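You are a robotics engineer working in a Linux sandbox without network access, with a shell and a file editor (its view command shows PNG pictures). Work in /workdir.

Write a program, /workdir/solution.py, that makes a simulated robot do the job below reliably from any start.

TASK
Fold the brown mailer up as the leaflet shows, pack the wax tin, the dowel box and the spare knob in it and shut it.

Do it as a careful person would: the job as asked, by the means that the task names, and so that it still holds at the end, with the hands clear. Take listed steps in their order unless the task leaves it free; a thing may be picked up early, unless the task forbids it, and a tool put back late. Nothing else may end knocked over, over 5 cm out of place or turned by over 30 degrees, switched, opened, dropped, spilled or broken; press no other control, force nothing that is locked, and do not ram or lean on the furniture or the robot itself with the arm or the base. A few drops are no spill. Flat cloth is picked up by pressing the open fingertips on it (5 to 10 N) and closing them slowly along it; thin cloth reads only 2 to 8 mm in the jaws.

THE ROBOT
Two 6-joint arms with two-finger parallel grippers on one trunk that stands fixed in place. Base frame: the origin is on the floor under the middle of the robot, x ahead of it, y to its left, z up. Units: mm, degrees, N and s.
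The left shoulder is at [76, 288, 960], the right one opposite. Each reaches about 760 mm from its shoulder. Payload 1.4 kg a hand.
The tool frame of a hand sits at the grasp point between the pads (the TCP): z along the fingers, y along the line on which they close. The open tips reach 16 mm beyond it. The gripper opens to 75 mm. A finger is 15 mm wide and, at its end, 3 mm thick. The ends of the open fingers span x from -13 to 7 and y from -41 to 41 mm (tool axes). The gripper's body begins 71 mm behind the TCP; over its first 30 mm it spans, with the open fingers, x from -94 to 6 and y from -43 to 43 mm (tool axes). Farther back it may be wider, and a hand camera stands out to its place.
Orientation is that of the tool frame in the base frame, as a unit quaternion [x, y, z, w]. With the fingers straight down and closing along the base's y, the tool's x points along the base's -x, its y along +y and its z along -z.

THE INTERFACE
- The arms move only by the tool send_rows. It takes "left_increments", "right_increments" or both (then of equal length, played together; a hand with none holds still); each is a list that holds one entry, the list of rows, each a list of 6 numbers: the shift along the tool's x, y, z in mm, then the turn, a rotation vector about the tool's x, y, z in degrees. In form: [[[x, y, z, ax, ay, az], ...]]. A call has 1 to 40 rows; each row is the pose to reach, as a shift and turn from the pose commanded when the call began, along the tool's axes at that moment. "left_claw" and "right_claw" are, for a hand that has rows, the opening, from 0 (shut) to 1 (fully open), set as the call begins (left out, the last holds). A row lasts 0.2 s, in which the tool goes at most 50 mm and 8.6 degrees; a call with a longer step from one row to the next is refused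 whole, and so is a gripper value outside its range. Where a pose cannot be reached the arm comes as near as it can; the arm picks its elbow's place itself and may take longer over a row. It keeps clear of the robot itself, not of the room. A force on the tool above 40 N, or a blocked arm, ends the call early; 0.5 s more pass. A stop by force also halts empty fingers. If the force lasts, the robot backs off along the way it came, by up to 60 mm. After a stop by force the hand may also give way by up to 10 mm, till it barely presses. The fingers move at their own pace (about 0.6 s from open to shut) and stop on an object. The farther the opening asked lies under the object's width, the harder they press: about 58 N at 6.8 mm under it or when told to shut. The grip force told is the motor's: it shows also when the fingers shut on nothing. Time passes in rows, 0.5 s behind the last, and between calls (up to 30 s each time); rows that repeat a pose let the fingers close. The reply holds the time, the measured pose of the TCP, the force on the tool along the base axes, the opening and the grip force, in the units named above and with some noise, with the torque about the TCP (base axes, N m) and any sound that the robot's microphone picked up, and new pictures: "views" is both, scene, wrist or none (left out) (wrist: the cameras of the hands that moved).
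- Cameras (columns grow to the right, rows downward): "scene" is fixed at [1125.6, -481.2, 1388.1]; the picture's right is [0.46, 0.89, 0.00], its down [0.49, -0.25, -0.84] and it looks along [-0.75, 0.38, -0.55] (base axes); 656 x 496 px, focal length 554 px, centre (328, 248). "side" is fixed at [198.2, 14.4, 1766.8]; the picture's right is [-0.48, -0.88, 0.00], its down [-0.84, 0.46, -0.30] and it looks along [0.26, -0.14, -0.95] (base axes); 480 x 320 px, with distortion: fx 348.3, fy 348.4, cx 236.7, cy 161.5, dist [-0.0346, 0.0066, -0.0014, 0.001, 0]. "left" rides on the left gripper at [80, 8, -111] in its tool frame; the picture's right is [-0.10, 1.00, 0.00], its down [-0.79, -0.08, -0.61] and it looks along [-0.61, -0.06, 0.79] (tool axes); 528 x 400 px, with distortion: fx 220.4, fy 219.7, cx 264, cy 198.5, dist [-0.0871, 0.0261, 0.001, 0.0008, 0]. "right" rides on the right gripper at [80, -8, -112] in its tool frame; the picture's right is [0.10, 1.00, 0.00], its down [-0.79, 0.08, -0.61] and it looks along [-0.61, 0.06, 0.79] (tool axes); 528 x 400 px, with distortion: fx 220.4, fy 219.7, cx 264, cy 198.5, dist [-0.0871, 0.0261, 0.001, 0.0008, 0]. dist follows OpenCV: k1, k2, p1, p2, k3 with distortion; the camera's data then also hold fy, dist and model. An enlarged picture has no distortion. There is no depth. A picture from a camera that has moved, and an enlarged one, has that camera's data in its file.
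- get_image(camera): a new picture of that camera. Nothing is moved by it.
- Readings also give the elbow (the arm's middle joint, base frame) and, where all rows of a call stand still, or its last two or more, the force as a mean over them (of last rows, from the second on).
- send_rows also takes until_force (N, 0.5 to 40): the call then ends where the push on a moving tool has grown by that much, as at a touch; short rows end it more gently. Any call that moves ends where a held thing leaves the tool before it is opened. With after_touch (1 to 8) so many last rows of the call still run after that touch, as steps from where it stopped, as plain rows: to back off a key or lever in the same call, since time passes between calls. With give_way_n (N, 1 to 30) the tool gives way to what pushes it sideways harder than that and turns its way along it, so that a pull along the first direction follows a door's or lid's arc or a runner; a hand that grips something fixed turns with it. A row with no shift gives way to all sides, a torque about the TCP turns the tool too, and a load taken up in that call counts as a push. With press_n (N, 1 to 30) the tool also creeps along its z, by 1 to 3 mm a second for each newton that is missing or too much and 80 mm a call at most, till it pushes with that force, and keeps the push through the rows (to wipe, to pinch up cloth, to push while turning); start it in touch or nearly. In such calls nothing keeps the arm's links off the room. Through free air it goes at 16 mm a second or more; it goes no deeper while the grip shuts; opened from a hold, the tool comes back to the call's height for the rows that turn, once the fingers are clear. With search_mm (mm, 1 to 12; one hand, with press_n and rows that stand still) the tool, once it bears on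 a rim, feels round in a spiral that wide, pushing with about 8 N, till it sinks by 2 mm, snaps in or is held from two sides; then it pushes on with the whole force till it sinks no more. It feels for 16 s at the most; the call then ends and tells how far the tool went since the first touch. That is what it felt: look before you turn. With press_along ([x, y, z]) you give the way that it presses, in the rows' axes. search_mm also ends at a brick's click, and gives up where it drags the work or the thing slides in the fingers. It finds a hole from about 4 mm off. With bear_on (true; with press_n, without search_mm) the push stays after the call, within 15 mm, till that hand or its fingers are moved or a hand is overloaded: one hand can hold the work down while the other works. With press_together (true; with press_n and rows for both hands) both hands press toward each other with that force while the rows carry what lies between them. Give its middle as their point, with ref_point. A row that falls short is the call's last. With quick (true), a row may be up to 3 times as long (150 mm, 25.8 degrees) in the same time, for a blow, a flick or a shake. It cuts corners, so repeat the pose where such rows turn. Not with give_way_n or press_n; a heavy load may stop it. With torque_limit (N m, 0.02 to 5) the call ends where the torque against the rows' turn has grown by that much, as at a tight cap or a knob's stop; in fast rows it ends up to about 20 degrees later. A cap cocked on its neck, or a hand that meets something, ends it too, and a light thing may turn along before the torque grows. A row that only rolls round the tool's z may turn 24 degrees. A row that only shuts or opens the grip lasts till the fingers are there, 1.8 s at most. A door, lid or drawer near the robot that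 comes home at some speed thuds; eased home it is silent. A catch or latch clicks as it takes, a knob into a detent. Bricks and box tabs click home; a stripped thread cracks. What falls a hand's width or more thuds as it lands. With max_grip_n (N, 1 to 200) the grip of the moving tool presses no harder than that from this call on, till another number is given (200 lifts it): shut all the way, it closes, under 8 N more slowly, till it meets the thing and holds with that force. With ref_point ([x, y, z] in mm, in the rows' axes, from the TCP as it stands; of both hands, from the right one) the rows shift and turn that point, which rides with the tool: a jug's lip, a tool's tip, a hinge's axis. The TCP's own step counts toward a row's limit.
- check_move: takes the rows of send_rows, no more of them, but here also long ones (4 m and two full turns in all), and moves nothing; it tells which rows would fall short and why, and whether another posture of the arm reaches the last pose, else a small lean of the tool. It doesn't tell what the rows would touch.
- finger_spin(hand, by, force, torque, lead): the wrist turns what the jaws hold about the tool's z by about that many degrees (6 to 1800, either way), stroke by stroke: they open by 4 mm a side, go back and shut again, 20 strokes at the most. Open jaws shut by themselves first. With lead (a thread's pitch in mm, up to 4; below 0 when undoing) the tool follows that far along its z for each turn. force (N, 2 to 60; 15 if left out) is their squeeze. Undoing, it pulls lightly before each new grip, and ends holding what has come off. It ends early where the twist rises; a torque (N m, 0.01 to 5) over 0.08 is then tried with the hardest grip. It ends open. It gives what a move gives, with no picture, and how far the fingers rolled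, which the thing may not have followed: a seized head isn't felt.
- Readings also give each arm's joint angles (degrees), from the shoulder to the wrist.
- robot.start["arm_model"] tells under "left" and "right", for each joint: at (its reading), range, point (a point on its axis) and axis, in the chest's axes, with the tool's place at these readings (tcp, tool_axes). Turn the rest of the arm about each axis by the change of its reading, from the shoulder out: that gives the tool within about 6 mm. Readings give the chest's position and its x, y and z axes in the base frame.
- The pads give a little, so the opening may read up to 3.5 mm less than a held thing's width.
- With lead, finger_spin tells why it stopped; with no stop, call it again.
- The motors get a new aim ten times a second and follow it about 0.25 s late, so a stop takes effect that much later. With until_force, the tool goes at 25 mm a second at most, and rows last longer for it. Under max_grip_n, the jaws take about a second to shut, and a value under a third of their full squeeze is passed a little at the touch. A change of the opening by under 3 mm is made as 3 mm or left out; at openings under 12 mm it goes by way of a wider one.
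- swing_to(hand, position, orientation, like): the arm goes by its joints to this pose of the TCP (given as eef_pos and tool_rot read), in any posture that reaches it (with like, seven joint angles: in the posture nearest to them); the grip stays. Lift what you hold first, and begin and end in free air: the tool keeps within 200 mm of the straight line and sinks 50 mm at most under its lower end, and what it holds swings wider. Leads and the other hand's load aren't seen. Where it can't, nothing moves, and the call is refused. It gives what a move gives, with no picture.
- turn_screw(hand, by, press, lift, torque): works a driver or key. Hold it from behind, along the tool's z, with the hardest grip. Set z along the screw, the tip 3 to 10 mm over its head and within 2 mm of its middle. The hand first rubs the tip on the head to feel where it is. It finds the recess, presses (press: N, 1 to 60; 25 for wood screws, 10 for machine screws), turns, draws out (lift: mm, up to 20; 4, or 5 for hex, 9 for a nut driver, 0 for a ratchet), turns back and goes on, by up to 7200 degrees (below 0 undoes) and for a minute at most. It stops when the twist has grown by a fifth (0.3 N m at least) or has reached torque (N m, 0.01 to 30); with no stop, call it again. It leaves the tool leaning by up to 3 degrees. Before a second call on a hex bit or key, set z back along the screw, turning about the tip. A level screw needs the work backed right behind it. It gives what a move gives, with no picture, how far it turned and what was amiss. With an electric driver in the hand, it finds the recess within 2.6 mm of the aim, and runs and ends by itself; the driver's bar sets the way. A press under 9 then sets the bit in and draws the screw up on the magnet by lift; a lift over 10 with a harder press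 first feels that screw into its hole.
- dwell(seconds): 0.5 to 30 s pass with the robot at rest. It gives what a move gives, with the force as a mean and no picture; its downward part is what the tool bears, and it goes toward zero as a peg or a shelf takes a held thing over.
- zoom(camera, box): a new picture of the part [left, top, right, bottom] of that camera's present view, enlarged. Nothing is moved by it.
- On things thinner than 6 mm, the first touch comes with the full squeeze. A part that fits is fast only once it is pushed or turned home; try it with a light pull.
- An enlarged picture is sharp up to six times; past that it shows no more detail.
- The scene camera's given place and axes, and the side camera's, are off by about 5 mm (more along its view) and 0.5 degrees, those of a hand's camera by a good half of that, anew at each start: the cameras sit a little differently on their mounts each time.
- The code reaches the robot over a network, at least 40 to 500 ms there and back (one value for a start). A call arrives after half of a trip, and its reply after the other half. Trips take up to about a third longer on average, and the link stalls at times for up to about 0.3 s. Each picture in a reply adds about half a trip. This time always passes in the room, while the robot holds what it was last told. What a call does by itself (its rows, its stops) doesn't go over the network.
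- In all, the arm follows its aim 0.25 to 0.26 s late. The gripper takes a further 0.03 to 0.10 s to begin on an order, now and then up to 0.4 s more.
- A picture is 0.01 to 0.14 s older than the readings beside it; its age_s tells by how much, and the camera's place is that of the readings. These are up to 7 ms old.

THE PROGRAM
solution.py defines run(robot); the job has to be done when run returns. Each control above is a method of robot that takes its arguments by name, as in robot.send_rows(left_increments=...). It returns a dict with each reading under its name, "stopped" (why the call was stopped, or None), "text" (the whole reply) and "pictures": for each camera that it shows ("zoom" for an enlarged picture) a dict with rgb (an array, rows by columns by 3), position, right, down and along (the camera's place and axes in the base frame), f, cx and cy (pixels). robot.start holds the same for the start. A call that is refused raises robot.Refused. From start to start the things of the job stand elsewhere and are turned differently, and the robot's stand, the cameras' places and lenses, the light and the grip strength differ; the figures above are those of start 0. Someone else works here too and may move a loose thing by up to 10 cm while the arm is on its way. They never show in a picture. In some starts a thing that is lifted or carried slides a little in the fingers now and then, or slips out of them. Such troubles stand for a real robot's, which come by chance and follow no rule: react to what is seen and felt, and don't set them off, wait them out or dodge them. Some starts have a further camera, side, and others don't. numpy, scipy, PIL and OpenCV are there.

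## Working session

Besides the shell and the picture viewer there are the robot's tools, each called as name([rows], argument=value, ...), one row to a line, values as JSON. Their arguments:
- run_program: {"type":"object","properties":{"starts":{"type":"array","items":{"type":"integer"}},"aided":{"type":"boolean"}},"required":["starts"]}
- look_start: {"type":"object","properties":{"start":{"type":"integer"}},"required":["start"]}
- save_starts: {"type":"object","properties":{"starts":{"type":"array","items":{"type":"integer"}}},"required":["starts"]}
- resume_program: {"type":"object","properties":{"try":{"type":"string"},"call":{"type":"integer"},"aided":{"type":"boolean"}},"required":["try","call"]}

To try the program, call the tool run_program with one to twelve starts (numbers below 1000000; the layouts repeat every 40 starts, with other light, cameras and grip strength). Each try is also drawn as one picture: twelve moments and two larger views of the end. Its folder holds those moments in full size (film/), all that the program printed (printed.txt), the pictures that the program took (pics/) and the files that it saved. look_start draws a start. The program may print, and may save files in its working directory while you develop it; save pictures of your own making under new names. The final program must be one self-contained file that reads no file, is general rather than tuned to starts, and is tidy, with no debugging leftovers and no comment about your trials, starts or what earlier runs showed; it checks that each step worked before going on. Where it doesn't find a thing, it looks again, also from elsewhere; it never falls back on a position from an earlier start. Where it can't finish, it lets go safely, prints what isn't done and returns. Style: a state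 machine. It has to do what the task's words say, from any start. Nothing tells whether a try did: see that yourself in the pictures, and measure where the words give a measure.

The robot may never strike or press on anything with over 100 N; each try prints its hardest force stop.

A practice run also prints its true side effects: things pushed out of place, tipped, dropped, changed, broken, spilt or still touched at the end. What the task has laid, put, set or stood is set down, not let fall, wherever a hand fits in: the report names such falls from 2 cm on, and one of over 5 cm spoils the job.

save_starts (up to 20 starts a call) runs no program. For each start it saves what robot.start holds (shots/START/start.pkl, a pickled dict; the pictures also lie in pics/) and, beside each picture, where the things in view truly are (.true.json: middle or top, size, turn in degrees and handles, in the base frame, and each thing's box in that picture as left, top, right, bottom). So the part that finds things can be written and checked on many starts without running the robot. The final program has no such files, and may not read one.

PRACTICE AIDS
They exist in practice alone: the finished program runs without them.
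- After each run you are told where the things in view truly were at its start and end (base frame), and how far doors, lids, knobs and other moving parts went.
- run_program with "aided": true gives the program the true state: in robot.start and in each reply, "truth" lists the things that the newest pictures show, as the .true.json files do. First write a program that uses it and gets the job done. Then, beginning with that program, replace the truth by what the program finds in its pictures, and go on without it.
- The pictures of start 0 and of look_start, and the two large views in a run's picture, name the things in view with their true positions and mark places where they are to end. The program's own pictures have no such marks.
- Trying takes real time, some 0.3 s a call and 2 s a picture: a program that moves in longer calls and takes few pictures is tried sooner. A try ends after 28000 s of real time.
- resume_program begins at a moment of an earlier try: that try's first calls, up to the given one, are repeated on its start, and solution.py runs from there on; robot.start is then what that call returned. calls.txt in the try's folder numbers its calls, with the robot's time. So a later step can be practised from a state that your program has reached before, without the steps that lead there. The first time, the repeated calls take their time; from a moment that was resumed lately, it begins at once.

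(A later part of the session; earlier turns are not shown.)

run_program(starts=[57,61,63,65,66,67,68,69], aided=true)

```text
start 57: the program ran to its end; ended at 984 s after 575 calls; force stops 1, the hardest at 40 N; side effects: none; picture: runs/084_start57/film.png
truly, at the start (base frame, mm): brown mailer middle [332.0, -41.0, 741.0], turned -94.0 degrees; wax tin middle [504.0, 306.0, 750.0], turned -3.0 degrees; brown mailer inside top [336.0, -41.0, 742.0], turned -94.0 degrees; dowel box middle [365.0, -312.0, 750.0], turned -3.0 degrees; spare knob middle [690.0, -139.0, 751.0], turned -43.0 degrees; brown mailer right wall top middle [322.0, -193.0, 741.0], turned to 0.0 degrees (shut 90.0, open 0.0); brown mailer right inner wall middle [320.0, -222.0, 741.0], turned to 0.0 degrees (shut 90.0, open 0.0); brown mailer right outer wall middle [324.0, -163.0, 741.0], turned to 0.0 degrees (shut 90.0, open 0.0); brown mailer right back ear middle [406.0, -164.0, 741.0], turned to 0.0 degrees (shut 90.0, open 0.0); brown mailer right front ear middle [243.0, -153.0, 741.0], turned to -0.0 degrees (shut 90.0, open 0.0); brown mailer left inner wall middle [344.0, 140.0, 741.0], turned to 0.0 degrees (shut 90.0, open 0.0); brown mailer left wall top middle [342.0, 111.0, 741.0], turned to 0.0 degrees (shut 90.0, open 0.0); brown mailer left outer wall middle [340.0, 82.0, 741.0], turned to 0.0 degrees (shut 90.0, open 0.0); brown mailer right lid wing middle [492.0, -159.0, 741.0], turned to 0.0 degrees (shut 90.0, open 0.0); brown mailer left front ear middle [259.0, 82.0, 741.0], turned to -0.0 degrees (shut 90.0, open 0.0); brown mailer back wall middle [415.0, -46.0, 741.0], turned to -0.0 degrees (shut 90.0, open 0.0)
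truly, at the end (base frame, mm): brown mailer middle [378.0, -4.0, 741.0], turned -97.0 degrees; wax tin middle [392.0, 28.0, 752.0], turned 19.0 degrees; brown mailer inside top [382.0, -5.0, 742.0], turned -97.0 degrees; dowel box middle [370.0, -46.0, 752.0], turned -7.0 degrees; spare knob middle [356.0, 1.0, 753.0], turned -78.0 degrees; brown mailer right wall top middle [367.0, -97.0, 795.0], turned to 87.3 degrees (shut 90.0, open 0.0); brown mailer left wall top middle [390.0, 89.0, 795.0], turned to 86.9 degrees (shut 90.0, open 0.0); brown mailer right front ear middle [335.0, -93.0, 767.0], turned to 89.5 degrees (shut 90.0, open 0.0); brown mailer right lid wing middle [367.0, -87.0, 773.0], turned to 102.3 degrees (shut 90.0, open 0.0); brown mailer right outer wall middle [366.0, -100.0, 768.0], turned to 89.5 degrees (shut 90.0, open 0.0); brown mailer right inner wall middle [367.0, -95.0, 769.0], turned to 92.0 degrees (shut 90.0, open 0.0); brown mailer right back ear middle [397.0, -101.0, 766.0], turned to 89.5 degrees (shut 90.0, open 0.0); brown mailer left front ear middle [358.0, 93.0, 767.0], turned to 89.5 degrees (shut 90.0, open 0.0); brown mailer lid middle [378.0, -4.0, 793.0], turned to 90.8 degrees (shut 90.0, open 0.0); brown mailer left lid wing middle [387.0, 79.0, 773.0], turned to 102.0 degrees (shut 90.0, open 0.0); brown mailer left outer wall middle [390.0, 91.0, 768.0], turned to 89.5 degrees (shut 90.0, open 0.0)
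truly, parts that move: brown mailer right wall top turns from 90 (shut) to 0 (open) degrees: 0 at the start, -0.4 to 102.6 on the way, 87.3 at the end; brown mailer right inner wall turns from 90 (shut) to 0 (open) degrees: 0 at the start, 0 to 107.8 on the way, 92 at the end; brown mailer right outer wall turns from 90 (shut) to 0 (open) degrees: 0 at the start, -2.1 to 90.5 on the way, 89.5 at the end; brown mailer right back ear turns from 90 (shut) to 0 (open) degrees: 0 at the start, -2.9 to 154 on the way, 89.5 at the end; brown mailer right front ear turns from 90 (shut) to 0 (open) degrees: -0 at the start, -12.2 to 154.4 on the way, 89.5 at the end; brown mailer left inner wall turns from 90 (shut) to 0 (open) degrees: 0 at the start, 0 to 107.7 on the way, 92.3 at the end; brown mailer left wall top turns from 90 (shut) to 0 (open) degrees: 0 at the start, -0.1 to 100.9 on the way, 86.9 at the end; brown mailer left outer wall turns from 90 (shut) to 0 (open) degrees: 0 at the start, -1.2 to 90.5 on the way, 89.5 at the end
The mailer is folded, packed and shut.

start 61: the program ran to its end; ended at 1071 s after 629 calls; force stops 2, the hardest at 40 N; side effects: none; picture: runs/084_start61/film.png
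truly, at the start (base frame, mm): brown mailer middle [447.0, -91.0, 741.0], turned -145.0 degrees; wax tin middle [469.0, 294.0, 750.0], turned -140.0 degrees; brown mailer inside top [450.0, -94.0, 742.0], turned -145.0 degrees; dowel box middle [551.0, -460.0, 750.0], turned 164.0 degrees; spare knob middle [309.0, -338.0, 751.0], turned 171.0 degrees; brown mailer right inner wall middle [299.0, -195.0, 741.0], turned to 0.0 degrees (shut 90.0, open 0.0); brown mailer right wall top middle [323.0, -178.0, 741.0], turned to 0.0 degrees (shut 90.0, open 0.0); brown mailer right outer wall middle [347.0, -162.0, 741.0], turned to -0.0 degrees (shut 90.0, open 0.0); brown mailer right back ear middle [398.0, -225.0, 741.0], turned to 0.0 degrees (shut 90.0, open 0.0); brown mailer right front ear middle [304.0, -92.0, 741.0], turned to -0.0 degrees (shut 90.0, open 0.0); brown mailer front wall middle [400.0, -23.0, 741.0], turned to 0.0 degrees (shut 90.0, open 0.0); brown mailer right lid wing middle [455.0, -289.0, 741.0], turned to 0.0 degrees (shut 90.0, open 0.0); brown mailer back wall middle [495.0, -159.0, 741.0], turned to -0.0 degrees (shut 90.0, open 0.0); brown mailer left front ear middle [497.0, 44.0, 741.0], turned to -0.0 degrees (shut 90.0, open 0.0); brown mailer lid middle [542.0, -226.0, 741.0], turned to -0.0 degrees (shut 90.0, open 0.0); brown mailer tuck flap middle [588.0, -290.0, 741.0], turned to -0.0 degrees (shut 90.0, open 0.0)
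truly, at the end (base frame, mm): brown mailer middle [379.0, -3.0, 741.0], turned -96.0 degrees; wax tin middle [392.0, 32.0, 752.0], turned -116.0 degrees; brown mailer inside top [383.0, -3.0, 742.0], turned -96.0 degrees; dowel box middle [373.0, -45.0, 752.0], turned 175.0 degrees; spare knob middle [357.0, 3.0, 753.0], turned 135.0 degrees; brown mailer right wall top middle [369.0, -96.0, 795.0], turned to 88.1 degrees (shut 90.0, open 0.0); brown mailer left wall top middle [389.0, 90.0, 795.0], turned to 90.1 degrees (shut 90.0, open 0.0); brown mailer right front ear middle [337.0, -92.0, 767.0], turned to 89.5 degrees (shut 90.0, open 0.0); brown mailer right lid wing middle [369.0, -85.0, 773.0], turned to 101.9 degrees (shut 90.0, open 0.0); brown mailer right outer wall middle [369.0, -98.0, 768.0], turned to 89.5 degrees (shut 90.0, open 0.0); brown mailer right inner wall middle [369.0, -93.0, 769.0], turned to 92.0 degrees (shut 90.0, open 0.0); brown mailer left front ear middle [358.0, 94.0, 767.0], turned to 89.5 degrees (shut 90.0, open 0.0); brown mailer right back ear middle [400.0, -99.0, 766.0], turned to 89.5 degrees (shut 90.0, open 0.0); brown mailer left lid wing middle [387.0, 81.0, 773.0], turned to 100.5 degrees (shut 90.0, open 0.0); brown mailer lid middle [379.0, -3.0, 793.0], turned to 90.8 degrees (shut 90.0, open 0.0); brown mailer left outer wall middle [390.0, 93.0, 768.0], turned to 89.5 degrees (shut 90.0, open 0.0)
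truly, parts that move: brown mailer right inner wall turns from 90 (shut) to 0 (open) degrees: 0 at the start, 0 to 108.7 on the way, 92 at the end; brown mailer right wall top turns from 90 (shut) to 0 (open) degrees: 0 at the start, -0.4 to 103.5 on the way, 88.1 at the end; brown mailer right outer wall turns from 90 (shut) to 0 (open) degrees: -0 at the start, -2.1 to 90.5 on the way, 89.5 at the end; brown mailer right back ear turns from 90 (shut) to 0 (open) degrees: 0 at the start, -3.3 to 153.3 on the way, 89.5 at the end; brown mailer right front ear turns from 90 (shut) to 0 (open) degrees: -0 at the start, -13.2 to 154.1 on the way, 89.5 at the end; brown mailer front wall turns from 90 (shut) to 0 (open) degrees: 0 at the start, -24.6 to 147.1 on the way, 89.1 at the end; brown mailer right lid wing turns from 90 (shut) to 0 (open) degrees: 0 at the start, -0.1 to 171.4 on the way, 101.9 at the end; brown mailer back wall turns from 90 (shut) to 0 (open) degrees: -0 at the start, -0.1 to 143.3 on the way, 91.4 at the end
The mailer is folded, packed and shut.

start 63: the program ran to its end; ended at 1047 s after 517 calls; force stops 0; side effects: none; picture: runs/084_start63/film.png
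truly, at the start (base frame, mm): brown mailer middle [447.0, -82.0, 741.0], turned 59.0 degrees; wax tin middle [488.0, 291.0, 750.0], turned 120.0 degrees; brown mailer inside top [444.0, -80.0, 742.0], turned 59.0 degrees; dowel box middle [389.0, -345.0, 750.0], turned -12.0 degrees; spare knob middle [542.0, -258.0, 751.0], turned -11.0 degrees; brown mailer left inner wall middle [355.0, -237.0, 741.0], turned to 0.0 degrees (shut 90.0, open 0.0); brown mailer left wall top middle [370.0, -213.0, 741.0], turned to 0.0 degrees (shut 90.0, open 0.0); brown mailer left outer wall middle [385.0, -187.0, 741.0], turned to 0.0 degrees (shut 90.0, open 0.0); brown mailer left front ear middle [457.0, -225.0, 741.0], turned to -0.0 degrees (shut 90.0, open 0.0); brown mailer left back ear middle [317.0, -141.0, 741.0], turned to 0.0 degrees (shut 90.0, open 0.0); brown mailer tuck flap middle [238.0, 43.0, 741.0], turned to -0.0 degrees (shut 90.0, open 0.0); brown mailer lid middle [306.0, 3.0, 741.0], turned to -0.0 degrees (shut 90.0, open 0.0); brown mailer right lid wing middle [359.0, 96.0, 741.0], turned to 0.0 degrees (shut 90.0, open 0.0); brown mailer left lid wing middle [249.0, -89.0, 741.0], turned to 0.0 degrees (shut 90.0, open 0.0); brown mailer back wall middle [376.0, -39.0, 741.0], turned to -0.0 degrees (shut 90.0, open 0.0); brown mailer front wall middle [519.0, -124.0, 741.0], turned to 0.0 degrees (shut 90.0, open 0.0)
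truly, at the end (base frame, mm): brown mailer middle [351.0, -3.0, 741.0], turned -98.0 degrees; wax tin middle [362.0, 31.0, 752.0], turned 142.0 degrees; brown mailer inside top [355.0, -4.0, 742.0], turned -98.0 degrees; dowel box middle [348.0, -45.0, 752.0], turned -7.0 degrees; spare knob middle [330.0, 2.0, 753.0], turned -51.0 degrees; brown mailer right wall top middle [337.0, -96.0, 795.0], turned to 88.1 degrees (shut 90.0, open 0.0); brown mailer left wall top middle [365.0, 89.0, 795.0], turned to 87.8 degrees (shut 90.0, open 0.0); brown mailer right lid wing middle [337.0, -86.0, 773.0], turned to 100.7 degrees (shut 90.0, open 0.0); brown mailer right front ear middle [306.0, -91.0, 767.0], turned to 89.5 degrees (shut 90.0, open 0.0); brown mailer right outer wall middle [337.0, -98.0, 768.0], turned to 89.5 degrees (shut 90.0, open 0.0); brown mailer right inner wall middle [338.0, -94.0, 769.0], turned to 92.0 degrees (shut 90.0, open 0.0); brown mailer right back ear middle [368.0, -101.0, 766.0], turned to 89.5 degrees (shut 90.0, open 0.0); brown mailer left front ear middle [333.0, 94.0, 767.0], turned to 89.5 degrees (shut 90.0, open 0.0); brown mailer lid middle [351.0, -3.0, 793.0], turned to 90.8 degrees (shut 90.0, open 0.0); brown mailer left lid wing middle [362.0, 79.0, 773.0], turned to 102.3 degrees (shut 90.0, open 0.0); brown mailer left outer wall middle [365.0, 92.0, 768.0], turned to 89.5 degrees (shut 90.0, open 0.0)
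truly, parts that move: brown mailer left inner wall turns from 90 (shut) to 0 (open) degrees: 0 at the start, 0 to 108 on the way, 92.3 at the end; brown mailer left wall top turns from 90 (shut) to 0 (open) degrees: 0 at the start, -0.1 to 103 on the way, 87.8 at the end; brown mailer left outer wall turns from 90 (shut) to 0 (open) degrees: 0 at the start, -0.6 to 90.5 on the way, 89.5 at the end; brown mailer left front ear turns from 90 (shut) to 0 (open) degrees: -0 at the start, -13.4 to 158.1 on the way, 89.5 at the end; brown mailer left back ear turns from 90 (shut) to 0 (open) degrees: 0 at the start, 0 to 153.6 on the way, 89.5 at the end; brown mailer tuck flap turns from 90 (shut) to 0 (open) degrees: -0 at the start, -3.9 to 114.5 on the way, 88.8 at the end; brown mailer lid turns from 90 (shut) to 0 (open) degrees: -0 at the start, -34.1 to 90.8 on the way, 90.8 at the end; brown mailer right lid wing turns from 90 (shut) to 0 (open) degrees: 0 at the start, -0.2 to 169.7 on the way, 100.7 at the end
The mailer is folded, packed and shut.

start 65: the program ran to its end; ended at 1039 s after 536 calls; force stops 0; side effects: none; picture: runs/084_start65/film.png
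truly, at the start (base frame, mm): brown mailer middle [381.0, -49.0, 741.0], turned -9.0 degrees; wax tin middle [440.0, 330.0, 750.0], turned -177.0 degrees; brown mailer inside top [382.0, -45.0, 742.0], turned -9.0 degrees; dowel box middle [521.0, -449.0, 750.0], turned 57.0 degrees; spare knob middle [583.0, -252.0, 751.0], turned 123.0 degrees; brown mailer left back ear middle [277.0, 50.0, 741.0], turned to 0.0 degrees (shut 90.0, open 0.0); brown mailer left outer wall middle [260.0, -30.0, 741.0], turned to -0.0 degrees (shut 90.0, open 0.0); brown mailer left wall top middle [231.0, -26.0, 741.0], turned to -0.0 degrees (shut 90.0, open 0.0); brown mailer front wall middle [369.0, -131.0, 741.0], turned to 0.0 degrees (shut 90.0, open 0.0); brown mailer left inner wall middle [202.0, -21.0, 741.0], turned to -0.0 degrees (shut 90.0, open 0.0); brown mailer left lid wing middle [301.0, 132.0, 741.0], turned to 0.0 degrees (shut 90.0, open 0.0); brown mailer back wall middle [394.0, 33.0, 741.0], turned to -0.0 degrees (shut 90.0, open 0.0); brown mailer right front ear middle [485.0, -148.0, 741.0], turned to -0.0 degrees (shut 90.0, open 0.0); brown mailer left front ear middle [252.0, -111.0, 741.0], turned to -0.0 degrees (shut 90.0, open 0.0); brown mailer lid middle [407.0, 114.0, 741.0], turned to -0.0 degrees (shut 90.0, open 0.0); brown mailer right outer wall middle [503.0, -68.0, 741.0], turned to -0.0 degrees (shut 90.0, open 0.0)
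truly, at the end (base frame, mm): brown mailer middle [361.0, 1.0, 741.0], turned -97.0 degrees; wax tin middle [376.0, 37.0, 752.0], turned -155.0 degrees; brown mailer inside top [365.0, 1.0, 742.0], turned -97.0 degrees; dowel box middle [356.0, -41.0, 752.0], turned -7.0 degrees; spare knob middle [340.0, 7.0, 753.0], turned 86.0 degrees; brown mailer right wall top middle [350.0, -92.0, 795.0], turned to 87.6 degrees (shut 90.0, open 0.0); brown mailer left wall top middle [372.0, 94.0, 795.0], turned to 88.2 degrees (shut 90.0, open 0.0); brown mailer right front ear middle [319.0, -88.0, 767.0], turned to 89.5 degrees (shut 90.0, open 0.0); brown mailer right lid wing middle [350.0, -83.0, 773.0], turned to 99.3 degrees (shut 90.0, open 0.0); brown mailer right outer wall middle [350.0, -94.0, 768.0], turned to 89.5 degrees (shut 90.0, open 0.0); brown mailer right inner wall middle [351.0, -90.0, 769.0], turned to 92.5 degrees (shut 90.0, open 0.0); brown mailer right back ear middle [381.0, -96.0, 766.0], turned to 89.5 degrees (shut 90.0, open 0.0); brown mailer left front ear middle [341.0, 98.0, 767.0], turned to 89.5 degrees (shut 90.0, open 0.0); brown mailer left lid wing middle [370.0, 84.0, 773.0], turned to 100.7 degrees (shut 90.0, open 0.0); brown mailer lid middle [361.0, 1.0, 793.0], turned to 90.8 degrees (shut 90.0, open 0.0); brown mailer left outer wall middle [373.0, 96.0, 768.0], turned to 89.5 degrees (shut 90.0, open 0.0)
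truly, parts that move: brown mailer left back ear turns from 90 (shut) to 0 (open) degrees: 0 at the start, 0 to 154.5 on the way, 89.5 at the end; brown mailer left outer wall turns from 90 (shut) to 0 (open) degrees: -0 at the start, -0.6 to 90.5 on the way, 89.5 at the end; brown mailer left wall top turns from 90 (shut) to 0 (open) degrees: -0 at the start, -0.1 to 103.6 on the way, 88.2 at the end; brown mailer front wall turns from 90 (shut) to 0 (open) degrees: 0 at the start, -22.7 to 147.6 on the way, 89 at the end; brown mailer left inner wall turns from 90 (shut) to 0 (open) degrees: -0 at the start, -0 to 108.2 on the way, 91.9 at the end; brown mailer left lid wing turns from 90 (shut) to 0 (open) degrees: 0 at the start, 0 to 169.6 on the way, 100.7 at the end; brown mailer back wall turns from 90 (shut) to 0 (open) degrees: -0 at the start, -0.1 to 143.2 on the way, 91.4 at the end; brown mailer right front ear turns from 90 (shut) to 0 (open) degrees: -0 at the start, -14.2 to 153.8 on the way, 89.5 at the end
The mailer is folded, packed and shut.

start 66: the program ran to its end; ended at 990 s after 572 calls; force stops 1, the hardest at 40 N; side effects: none; picture: runs/084_start66/film.png
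truly, at the start (base frame, mm): brown mailer middle [456.0, 148.0, 741.0], turned -171.0 degrees; wax tin middle [432.0, 391.0, 750.0], turned 71.0 degrees; brown mailer inside top [456.0, 144.0, 742.0], turned -171.0 degrees; dowel box middle [423.0, -299.0, 750.0], turned 57.0 degrees; spare knob middle [272.0, -39.0, 751.0], turned -74.0 degrees; brown mailer right front ear middle [326.0, 209.0, 741.0], turned to -0.0 degrees (shut 90.0, open 0.0); brown mailer right lid wing middle [376.0, -34.0, 741.0], turned to 0.0 degrees (shut 90.0, open 0.0); brown mailer right outer wall middle [334.0, 128.0, 741.0], turned to -0.0 degrees (shut 90.0, open 0.0); brown mailer right wall top middle [305.0, 124.0, 741.0], turned to 0.0 degrees (shut 90.0, open 0.0); brown mailer right inner wall middle [277.0, 119.0, 741.0], turned to 0.0 degrees (shut 90.0, open 0.0); brown mailer front wall middle [443.0, 229.0, 741.0], turned to 0.0 degrees (shut 90.0, open 0.0); brown mailer right back ear middle [352.0, 49.0, 741.0], turned to 0.0 degrees (shut 90.0, open 0.0); brown mailer lid middle [482.0, -15.0, 741.0], turned to -0.0 degrees (shut 90.0, open 0.0); brown mailer tuck flap middle [494.0, -93.0, 741.0], turned to -0.0 degrees (shut 90.0, open 0.0); brown mailer back wall middle [469.0, 66.0, 741.0], turned to -0.0 degrees (shut 90.0, open 0.0); brown mailer left front ear middle [559.0, 247.0, 741.0], turned to -0.0 degrees (shut 90.0, open 0.0)
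truly, at the end (base frame, mm): brown mailer middle [365.0, -9.0, 741.0], turned -96.0 degrees; wax tin middle [387.0, 25.0, 752.0], turned 94.0 degrees; brown mailer inside top [369.0, -9.0, 742.0], turned -96.0 degrees; dowel box middle [358.0, -52.0, 752.0], turned -7.0 degrees; spare knob middle [341.0, -3.0, 753.0], turned -126.0 degrees; brown mailer right wall top middle [356.0, -102.0, 795.0], turned to 87.7 degrees (shut 90.0, open 0.0); brown mailer right front ear middle [324.0, -99.0, 767.0], turned to 89.5 degrees (shut 90.0, open 0.0); brown mailer left wall top middle [375.0, 84.0, 795.0], turned to 89.0 degrees (shut 90.0, open 0.0); brown mailer right lid wing middle [355.0, -93.0, 773.0], turned to 97.9 degrees (shut 90.0, open 0.0); brown mailer right outer wall middle [356.0, -105.0, 768.0], turned to 89.5 degrees (shut 90.0, open 0.0); brown mailer right inner wall middle [356.0, -100.0, 769.0], turned to 92.5 degrees (shut 90.0, open 0.0); brown mailer right back ear middle [387.0, -105.0, 766.0], turned to 89.5 degrees (shut 90.0, open 0.0); brown mailer lid middle [365.0, -9.0, 793.0], turned to 90.8 degrees (shut 90.0, open 0.0); brown mailer left front ear middle [343.0, 87.0, 767.0], turned to 89.5 degrees (shut 90.0, open 0.0); brown mailer left lid wing middle [372.0, 74.0, 773.0], turned to 102.4 degrees (shut 90.0, open 0.0); brown mailer left outer wall middle [375.0, 86.0, 768.0], turned to 89.5 degrees (shut 90.0, open 0.0)
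truly, parts that move: brown mailer right front ear turns from 90 (shut) to 0 (open) degrees: -0 at the start, -10.4 to 160.5 on the way, 89.5 at the end; brown mailer right lid wing turns from 90 (shut) to 0 (open) degrees: 0 at the start, -0.4 to 164.8 on the way, 97.9 at the end; brown mailer right outer wall turns from 90 (shut) to 0 (open) degrees: -0 at the start, -2.1 to 90.5 on the way, 89.5 at the end; brown mailer right wall top turns from 90 (shut) to 0 (open) degrees: 0 at the start, -0.4 to 100.8 on the way, 87.7 at the end; brown mailer right inner wall turns from 90 (shut) to 0 (open) degrees: 0 at the start, 0 to 107.5 on the way, 92.5 at the end; brown mailer front wall turns from 90 (shut) to 0 (open) degrees: 0 at the start, -24.3 to 145.8 on the way, 89 at the end; brown mailer right back ear turns from 90 (shut) to 0 (open) degrees: 0 at the start, -2.9 to 148.1 on the way, 89.5 at the end; brown mailer lid turns from 90 (shut) to 0 (open) degrees: -0 at the start, -33.8 to 90.8 on the way, 90.8 at the end
The mailer is folded, packed and shut.

start 67: the program ran to its end; ended at 1058 s after 595 calls; force stops 1, the hardest at 40 N; side effects: none; picture: runs/084_start67/film.png
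truly, at the start (base frame, mm): brown mailer middle [268.0, -76.0, 741.0], turned -114.0 degrees; wax tin middle [256.0, 288.0, 750.0], turned 151.0 degrees; brown mailer inside top [272.0, -77.0, 742.0], turned -114.0 degrees; dowel box middle [382.0, -449.0, 750.0], turned 106.0 degrees; spare knob middle [493.0, -315.0, 751.0], turned -56.0 degrees; brown mailer left outer wall middle [318.0, 37.0, 741.0], turned to -0.0 degrees (shut 90.0, open 0.0); brown mailer left front ear middle [241.0, 65.0, 741.0], turned to -0.0 degrees (shut 90.0, open 0.0); brown mailer front wall middle [193.0, -43.0, 741.0], turned to 0.0 degrees (shut 90.0, open 0.0); brown mailer left wall top middle [330.0, 64.0, 741.0], turned to 0.0 degrees (shut 90.0, open 0.0); brown mailer left back ear middle [390.0, -1.0, 741.0], turned to 0.0 degrees (shut 90.0, open 0.0); brown mailer left inner wall middle [341.0, 90.0, 741.0], turned to 0.0 degrees (shut 90.0, open 0.0); brown mailer back wall middle [345.0, -109.0, 741.0], turned to -0.0 degrees (shut 90.0, open 0.0); brown mailer right lid wing middle [378.0, -241.0, 741.0], turned to 0.0 degrees (shut 90.0, open 0.0); brown mailer right back ear middle [296.0, -217.0, 741.0], turned to 0.0 degrees (shut 90.0, open 0.0); brown mailer right outer wall middle [219.0, -189.0, 741.0], turned to -0.0 degrees (shut 90.0, open 0.0); brown mailer right front ear middle [147.0, -151.0, 741.0], turned to -0.0 degrees (shut 90.0, open 0.0)
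truly, at the end (base frame, mm): brown mailer middle [373.0, -2.0, 741.0], turned -95.0 degrees; wax tin middle [390.0, 32.0, 752.0], turned -169.0 degrees; brown mailer inside top [377.0, -2.0, 742.0], turned -95.0 degrees; spare knob middle [349.0, 2.0, 753.0], turned -89.0 degrees; brown mailer right wall top middle [365.0, -96.0, 795.0], turned to 86.9 degrees (shut 90.0, open 0.0); brown mailer left wall top middle [380.0, 91.0, 795.0], turned to 86.9 degrees (shut 90.0, open 0.0); brown mailer right lid wing middle [365.0, -86.0, 773.0], turned to 100.0 degrees (shut 90.0, open 0.0); brown mailer right outer wall middle [365.0, -98.0, 768.0], turned to 89.5 degrees (shut 90.0, open 0.0); brown mailer right inner wall middle [366.0, -93.0, 769.0], turned to 92.3 degrees (shut 90.0, open 0.0); brown mailer left front ear middle [348.0, 94.0, 767.0], turned to 89.5 degrees (shut 90.0, open 0.0); brown mailer right back ear middle [396.0, -98.0, 766.0], turned to 89.5 degrees (shut 90.0, open 0.0); brown mailer left lid wing middle [378.0, 82.0, 773.0], turned to 99.6 degrees (shut 90.0, open 0.0); brown mailer left outer wall middle [381.0, 94.0, 768.0], turned to 89.5 degrees (shut 90.0, open 0.0); brown mailer lid middle [373.0, -2.0, 793.0], turned to 90.8 degrees (shut 90.0, open 0.0); brown mailer left inner wall middle [380.0, 88.0, 769.0], turned to 92.4 degrees (shut 90.0, open 0.0); brown mailer left back ear middle [411.0, 89.0, 766.0], turned to 89.5 degrees (shut 90.0, open 0.0)
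truly, parts that move: brown mailer left outer wall turns from 90 (shut) to 0 (open) degrees: -0 at the start, -0.9 to 90.5 on the way, 89.5 at the end; brown mailer left front ear turns from 90 (shut) to 0 (open) degrees: -0 at the start, -8 to 157.5 on the way, 89.5 at the end; brown mailer front wall turns from 90 (shut) to 0 (open) degrees: 0 at the start, -23.3 to 144.6 on the way, 89 at the end; brown mailer left wall top turns from 90 (shut) to 0 (open) degrees: 0 at the start, -0.2 to 103.1 on the way, 86.9 at the end; brown mailer left back ear turns from 90 (shut) to 0 (open) degrees: 0 at the start, 0 to 151.8 on the way, 89.5 at the end; brown mailer left inner wall turns from 90 (shut) to 0 (open) degrees: 0 at the start, 0 to 107.9 on the way, 92.4 at the end; brown mailer back wall turns from 90 (shut) to 0 (open) degrees: -0 at the start, -0.1 to 142.6 on the way, 91.4 at the end; brown mailer right lid wing turns from 90 (shut) to 0 (open) degrees: 0 at the start, 0 to 168.2 on the way, 100 at the end
The mailer is folded, packed and shut.

start 68: the program ran to its end; ended at 417 s after 255 calls; force stops 0; side effects: none; picture: runs/084_start68/film.png
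truly, at the start (base frame, mm): brown mailer middle [345.0, 179.0, 741.0], turned 169.0 degrees; wax tin middle [463.0, 374.0, 750.0], turned -39.0 degrees; brown mailer inside top [344.0, 175.0, 742.0], turned 169.0 degrees; dowel box middle [436.0, -363.0, 750.0], turned -3.0 degrees; spare knob middle [352.0, -144.0, 751.0], turned -81.0 degrees; brown mailer tuck flap middle [298.0, -60.0, 741.0], turned to -0.0 degrees (shut 90.0, open 0.0); brown mailer lid middle [313.0, 17.0, 741.0], turned to -0.0 degrees (shut 90.0, open 0.0); brown mailer front wall middle [361.0, 260.0, 741.0], turned to 0.0 degrees (shut 90.0, open 0.0); brown mailer left lid wing middle [418.0, -5.0, 741.0], turned to 0.0 degrees (shut 90.0, open 0.0); brown mailer right front ear middle [245.0, 282.0, 741.0], turned to -0.0 degrees (shut 90.0, open 0.0); brown mailer right outer wall middle [224.0, 203.0, 741.0], turned to -0.0 degrees (shut 90.0, open 0.0); brown mailer back wall middle [329.0, 98.0, 741.0], turned to -0.0 degrees (shut 90.0, open 0.0); brown mailer right lid wing middle [207.0, 36.0, 741.0], turned to 0.0 degrees (shut 90.0, open 0.0); brown mailer right wall top middle [195.0, 209.0, 741.0], turned to -0.0 degrees (shut 90.0, open 0.0); brown mailer left front ear middle [476.0, 236.0, 741.0], turned to -0.0 degrees (shut 90.0, open 0.0); brown mailer left outer wall middle [466.0, 155.0, 741.0], turned to -0.0 degrees (shut 90.0, open 0.0)
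truly, at the end (base frame, mm): brown mailer middle [321.0, 91.0, 789.0], turned 105.0 degrees; wax tin middle [398.0, 445.0, 750.0], turned -39.0 degrees; brown mailer inside top [318.0, 90.0, 786.0], turned 105.0 degrees; dowel box middle [498.0, -445.0, 750.0], turned 1.0 degrees; spare knob middle [376.0, -459.0, 751.0], turned -81.0 degrees; brown mailer right front ear middle [326.0, 214.0, 861.0], turned to 0.2 degrees (shut 90.0, open 0.0); brown mailer front wall middle [356.0, 100.0, 862.0], turned to 16.8 degrees (shut 90.0, open 0.0); brown mailer left front ear middle [387.0, -14.0, 861.0], turned to -1.3 degrees (shut 90.0, open 0.0); brown mailer right outer wall middle [289.0, 210.0, 789.0], turned to -0.5 degrees (shut 90.0, open 0.0); brown mailer right wall top middle [282.0, 238.0, 789.0], turned to -0.1 degrees (shut 90.0, open 0.0); brown mailer right inner wall middle [275.0, 266.0, 788.0], turned to 0.0 degrees (shut 90.0, open 0.0); brown mailer left inner wall middle [369.0, -84.0, 788.0], turned to 0.1 degrees (shut 90.0, open 0.0); brown mailer left wall top middle [361.0, -56.0, 789.0], turned to -0.0 degrees (shut 90.0, open 0.0); brown mailer left outer wall middle [353.0, -28.0, 789.0], turned to -1.4 degrees (shut 90.0, open 0.0); brown mailer right back ear middle [237.0, 191.0, 741.0], turned to 0.2 degrees (shut 90.0, open 0.0); brown mailer left back ear middle [297.0, -37.0, 742.0], turned to 1.1 degrees (shut 90.0, open 0.0)
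truly, parts that move: brown mailer tuck flap turns from 90 (shut) to 0 (open) degrees: -0 at the start, -0 to -0 on the way, -0 at the end; brown mailer lid turns from 90 (shut) to 0 (open) degrees: -0 at the start, -0.1 to 0.5 on the way, 0.5 at the end; brown mailer front wall turns from 90 (shut) to 0 (open) degrees: 0 at the start, -9.8 to 124.8 on the way, 16.8 at the end; brown mailer left lid wing turns from 90 (shut) to 0 (open) degrees: 0 at the start, 0 to 0.3 on the way, 0.3 at the end; brown mailer right front ear turns from 90 (shut) to 0 (open) degrees: -0 at the start, -0 to 0.2 on the way, 0.2 at the end; brown mailer right outer wall turns from 90 (shut) to 0 (open) degrees: -0 at the start, -0.5 to 0.3 on the way, -0.5 at the end; brown mailer back wall turns from 90 (shut) to 0 (open) degrees: -0 at the start, -0 to 110.9 on the way, 57.3 at the end; brown mailer right lid wing turns from 90 (shut) to 0 (open) degrees: 0 at the start, 0 to 0.1 on the way, 0.1 at the end
In "raise_back": a move was stopped (out of reach).
Not done: could not find the mailer; the mailer is not packed and shut.

start 69: the program ran to its end; ended at 989 s after 517 calls; force stops 0; side effects: none; picture: runs/084_start69/film.png
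truly, at the start (base frame, mm): brown mailer middle [484.0, -28.0, 741.0], turned 134.0 degrees; wax tin middle [430.0, 352.0, 750.0], turned 81.0 degrees; brown mailer inside top [481.0, -31.0, 742.0], turned 134.0 degrees; dowel box middle [512.0, -270.0, 750.0], turned 126.0 degrees; spare knob middle [684.0, -214.0, 751.0], turned -50.0 degrees; brown mailer right inner wall middle [359.0, 103.0, 741.0], turned to 0.0 degrees (shut 90.0, open 0.0); brown mailer right wall top middle [379.0, 82.0, 741.0], turned to 0.0 degrees (shut 90.0, open 0.0); brown mailer right outer wall middle [399.0, 61.0, 741.0], turned to -0.0 degrees (shut 90.0, open 0.0); brown mailer right back ear middle [344.0, 1.0, 741.0], turned to 0.0 degrees (shut 90.0, open 0.0); brown mailer right front ear middle [461.0, 113.0, 741.0], turned to -0.0 degrees (shut 90.0, open 0.0); brown mailer right lid wing middle [289.0, -66.0, 741.0], turned to 0.0 degrees (shut 90.0, open 0.0); brown mailer back wall middle [424.0, -85.0, 741.0], turned to -0.0 degrees (shut 90.0, open 0.0); brown mailer front wall middle [544.0, 29.0, 741.0], turned to 0.0 degrees (shut 90.0, open 0.0); brown mailer lid middle [365.0, -142.0, 741.0], turned to -0.0 degrees (shut 90.0, open 0.0); brown mailer tuck flap middle [308.0, -196.0, 741.0], turned to -0.0 degrees (shut 90.0, open 0.0); brown mailer left back ear middle [507.0, -170.0, 741.0], turned to 0.0 degrees (shut 90.0, open 0.0)
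truly, at the end (base frame, mm): brown mailer middle [362.0, 1.0, 741.0], turned -96.0 degrees; wax tin middle [378.0, 37.0, 752.0], turned 105.0 degrees; brown mailer inside top [366.0, 0.0, 742.0], turned -96.0 degrees; dowel box middle [356.0, -42.0, 752.0], turned 176.0 degrees; spare knob middle [337.0, 4.0, 753.0], turned -85.0 degrees; brown mailer right wall top middle [353.0, -92.0, 795.0], turned to 88.0 degrees (shut 90.0, open 0.0); brown mailer left wall top middle [372.0, 94.0, 795.0], turned to 87.1 degrees (shut 90.0, open 0.0); brown mailer right lid wing middle [352.0, -83.0, 773.0], turned to 97.9 degrees (shut 90.0, open 0.0); brown mailer right front ear middle [321.0, -89.0, 767.0], turned to 89.5 degrees (shut 90.0, open 0.0); brown mailer right outer wall middle [352.0, -95.0, 768.0], turned to 89.5 degrees (shut 90.0, open 0.0); brown mailer right inner wall middle [353.0, -90.0, 769.0], turned to 91.2 degrees (shut 90.0, open 0.0); brown mailer right back ear middle [383.0, -95.0, 766.0], turned to 89.5 degrees (shut 90.0, open 0.0); brown mailer left front ear middle [340.0, 97.0, 767.0], turned to 89.5 degrees (shut 90.0, open 0.0); brown mailer lid middle [362.0, 1.0, 793.0], turned to 90.8 degrees (shut 90.0, open 0.0); brown mailer left lid wing middle [370.0, 85.0, 773.0], turned to 99.8 degrees (shut 90.0, open 0.0); brown mailer left outer wall middle [372.0, 96.0, 768.0], turned to 89.5 degrees (shut 90.0, open 0.0)
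truly, parts that move: brown mailer right inner wall turns from 90 (shut) to 0 (open) degrees: 0 at the start, 0 to 108.1 on the way, 91.2 at the end; brown mailer right wall top turns from 90 (shut) to 0 (open) degrees: 0 at the start, -0.4 to 100.8 on the way, 88 at the end; brown mailer right outer wall turns from 90 (shut) to 0 (open) degrees: -0 at the start, -2.1 to 90.5 on the way, 89.5 at the end; brown mailer right back ear turns from 90 (shut) to 0 (open) degrees: 0 at the start, -3 to 151 on the way, 89.5 at the end; brown mailer right front ear turns from 90 (shut) to 0 (open) degrees: -0 at the start, -13.5 to 154.9 on the way, 89.5 at the end; brown mailer right lid wing turns from 90 (shut) to 0 (open) degrees: 0 at the start, -0.3 to 164.8 on the way, 97.9 at the end; brown mailer back wall turns from 90 (shut) to 0 (open) degrees: -0 at the start, -0.1 to 143.1 on the way, 91.4 at the end; brown mailer front wall turns from 90 (shut) to 0 (open) degrees: 0 at the start, -23.5 to 147.3 on the way, 89 at the end
The mailer is folded, packed and shut.
```

```bash
cd /workdir; for s in 57 61 63 65 66 67 68 69; do echo -n "$s: "; grep "LOOK\|STATE" runs/084_start$s/log.txt | awk '/STATE (pry|raise_front)/{printf "%s ", prev} {match($0,/fw[~=][-0-9]*/); prev=RSTART?substr($0,RSTART+3,RLENGTH-3):"-"}'; echo; done; tail -45 runs/084_start68/log.txt | cut -c1-200; grep -n "out of reach" runs/084_start68/calls.txt | cut -c1-600 | head
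```

```text
57: 10 11 20 38-3 68-1 
61: 5 8 16 17 20 37-4 67-2 
63: 20 31 68-1 
65: 11 20 38-5 70-1 
66: 13 20 38-4 69-2 
67: 2 7 17 23 76-1 
68: 12 18 35-4 68-2 
69: 17 28 68-1 
  . 182 span_front.press_down l w74 e[ 0 -1  0] F[-2  0  0] 
  . 183 span_front.press_down l w74 e[-2 -2 -3] F[ 4  0 18] 
  . 184 span_front.grip l w70 e[-4 -3 -3] F[ 2  0 16] 
  . 185 push_front.go l w58 e[-4 -2 -5] F[ 4  1 13] 
  . 186 push_front.go l w48 e[ -9  -3 -12] F[ 4  1 18] 
  . 187 push_front.shift l w75 e[1 0 0] F[ 1  0 -2] 
  . 188 push_front.go l w75 e[ 0  1 -1] F[-2  1  0] 
LOOK 6 n194 t311 q0.77 341,104,102.4 d[ 0.1 -0.6  0.5] fw=35-4 (2s)
STATE raise_front 181..194 t311 real378
  . 195 span_front.press_down l w75 e[-1  0 -1] F[-2  1  0] 
  . 196 span_front.press_down l w74 e[-2 -2 -3] F[ 5  0 19] 
  . 197 span_front.grip l w32 e[-13  -2  -3] F[-1  0 16] 
  . 198 push_front.go l w14 e[-13  -2  -7] F[ 0 -1 21] 
  . 199 push_front.go l w2 e[-13  -4 -12] F[ 2 -1 18] 
  . 200 push_front.go l w2 e[4 0 1] F[-2  1  3] 
  . 201 push_front.go l w45 e[-1  1 -2] F[ 0 -1 -1] 
  . 202 push_front.lift_off l w45 e[-1  0 -2] F[-1  0 -1] 
LOOK 7 n208 t337 q0.76 334,101,102.9 d[-0.4 -1.8  0.1] fw=68-2 (1s)
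STATE raise_front 194..208 t337 real411
  . 209 raise_back.take_front l w55 e[ 0 -1 -1] F[-2  0  0] 
  . 210 raise_back.take_front l w55 e[0 0 0] F[-1  1  1] 
  . 211 raise_back.take_front l w2 e[-4  1  1] F[0 0 2] 
  . 212 raise_back.take_front l w2 e[0 0 1] F[ 2  0 13] 
  . 213 carry.go l w2 e[-2  0  0] F[-2  1 -1] 
  . 214 fold_back.press_down r w0 e[ 0 -2  0] F[0 0 1] 
  . 215 fold_back.press_down r w0 e[-2 -1  1] F[-1 -3 19] 
  . 216 fold_back.go l w2 e[-5  0 -2] F[-1 -2 12] 
  . 217 fold_back.insist l w2 e[-5  0 -3] F[-3  2  9] 
  . 218 fold_back.go l w2 e[-5  0 -1] F[-3  2 11] 
  . 219 fold_back.insist l w2 e[-3  1  0] F[-4  2 12] 
  . 220 fold_back.go l w2 e[-3  1 -1] F[-3  2 11] 
   text 221  right hand out of reach, approached as far as the arm can: row 2 (row 2: the arm would meet the other arm; sho
  . 221 fold_back.go r w0 e[0 0 0] F[-6 -8 18] 
STATE raise_back 208..221 t359 real454
>> In "raise_back": a move was stopped (out of reach).
  . 222 release.grip r w18 e[7 2 4] F[-2 -3 12] 
  . 223 release.shift r w18 e[ -8 -10 -14] F[ 0  0 -2] 
  . 224 release.grip l w19 e[ 4 -3 -6] F[ 0 -1  0] 
  . 225 release.shift l w19 e[ 4 -1 -7] F[1 0 0] 
LOOK 8 n235 t372 q-0.66 345,51,105.0 d[ 32.7 -40.9   0.1] fw=17+83 bw~1 (3s)
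LOOK 9 n241 t377 q-0.55 258,84,-89.8 d[-54.6  -7.9 165.3] fw=17-10 bw=57+28 tf~-3 llw~4 (4s)
LOOK 10 n247 t390 q-0.16 337,95,104.7 d[24.2  3.8 -0.2] fw=17+63 bw=57-58 llw=0+3 (4s)
LOOK 11 n253 t405 q0.05 337,97,105.0 d[24.1  5.7  0.2] fw=17+78 bw~-2 llw~4 (4s)
>> Not done: could not find the mailer; the mailer is not packed and shut.
END n255 t417 real536
```

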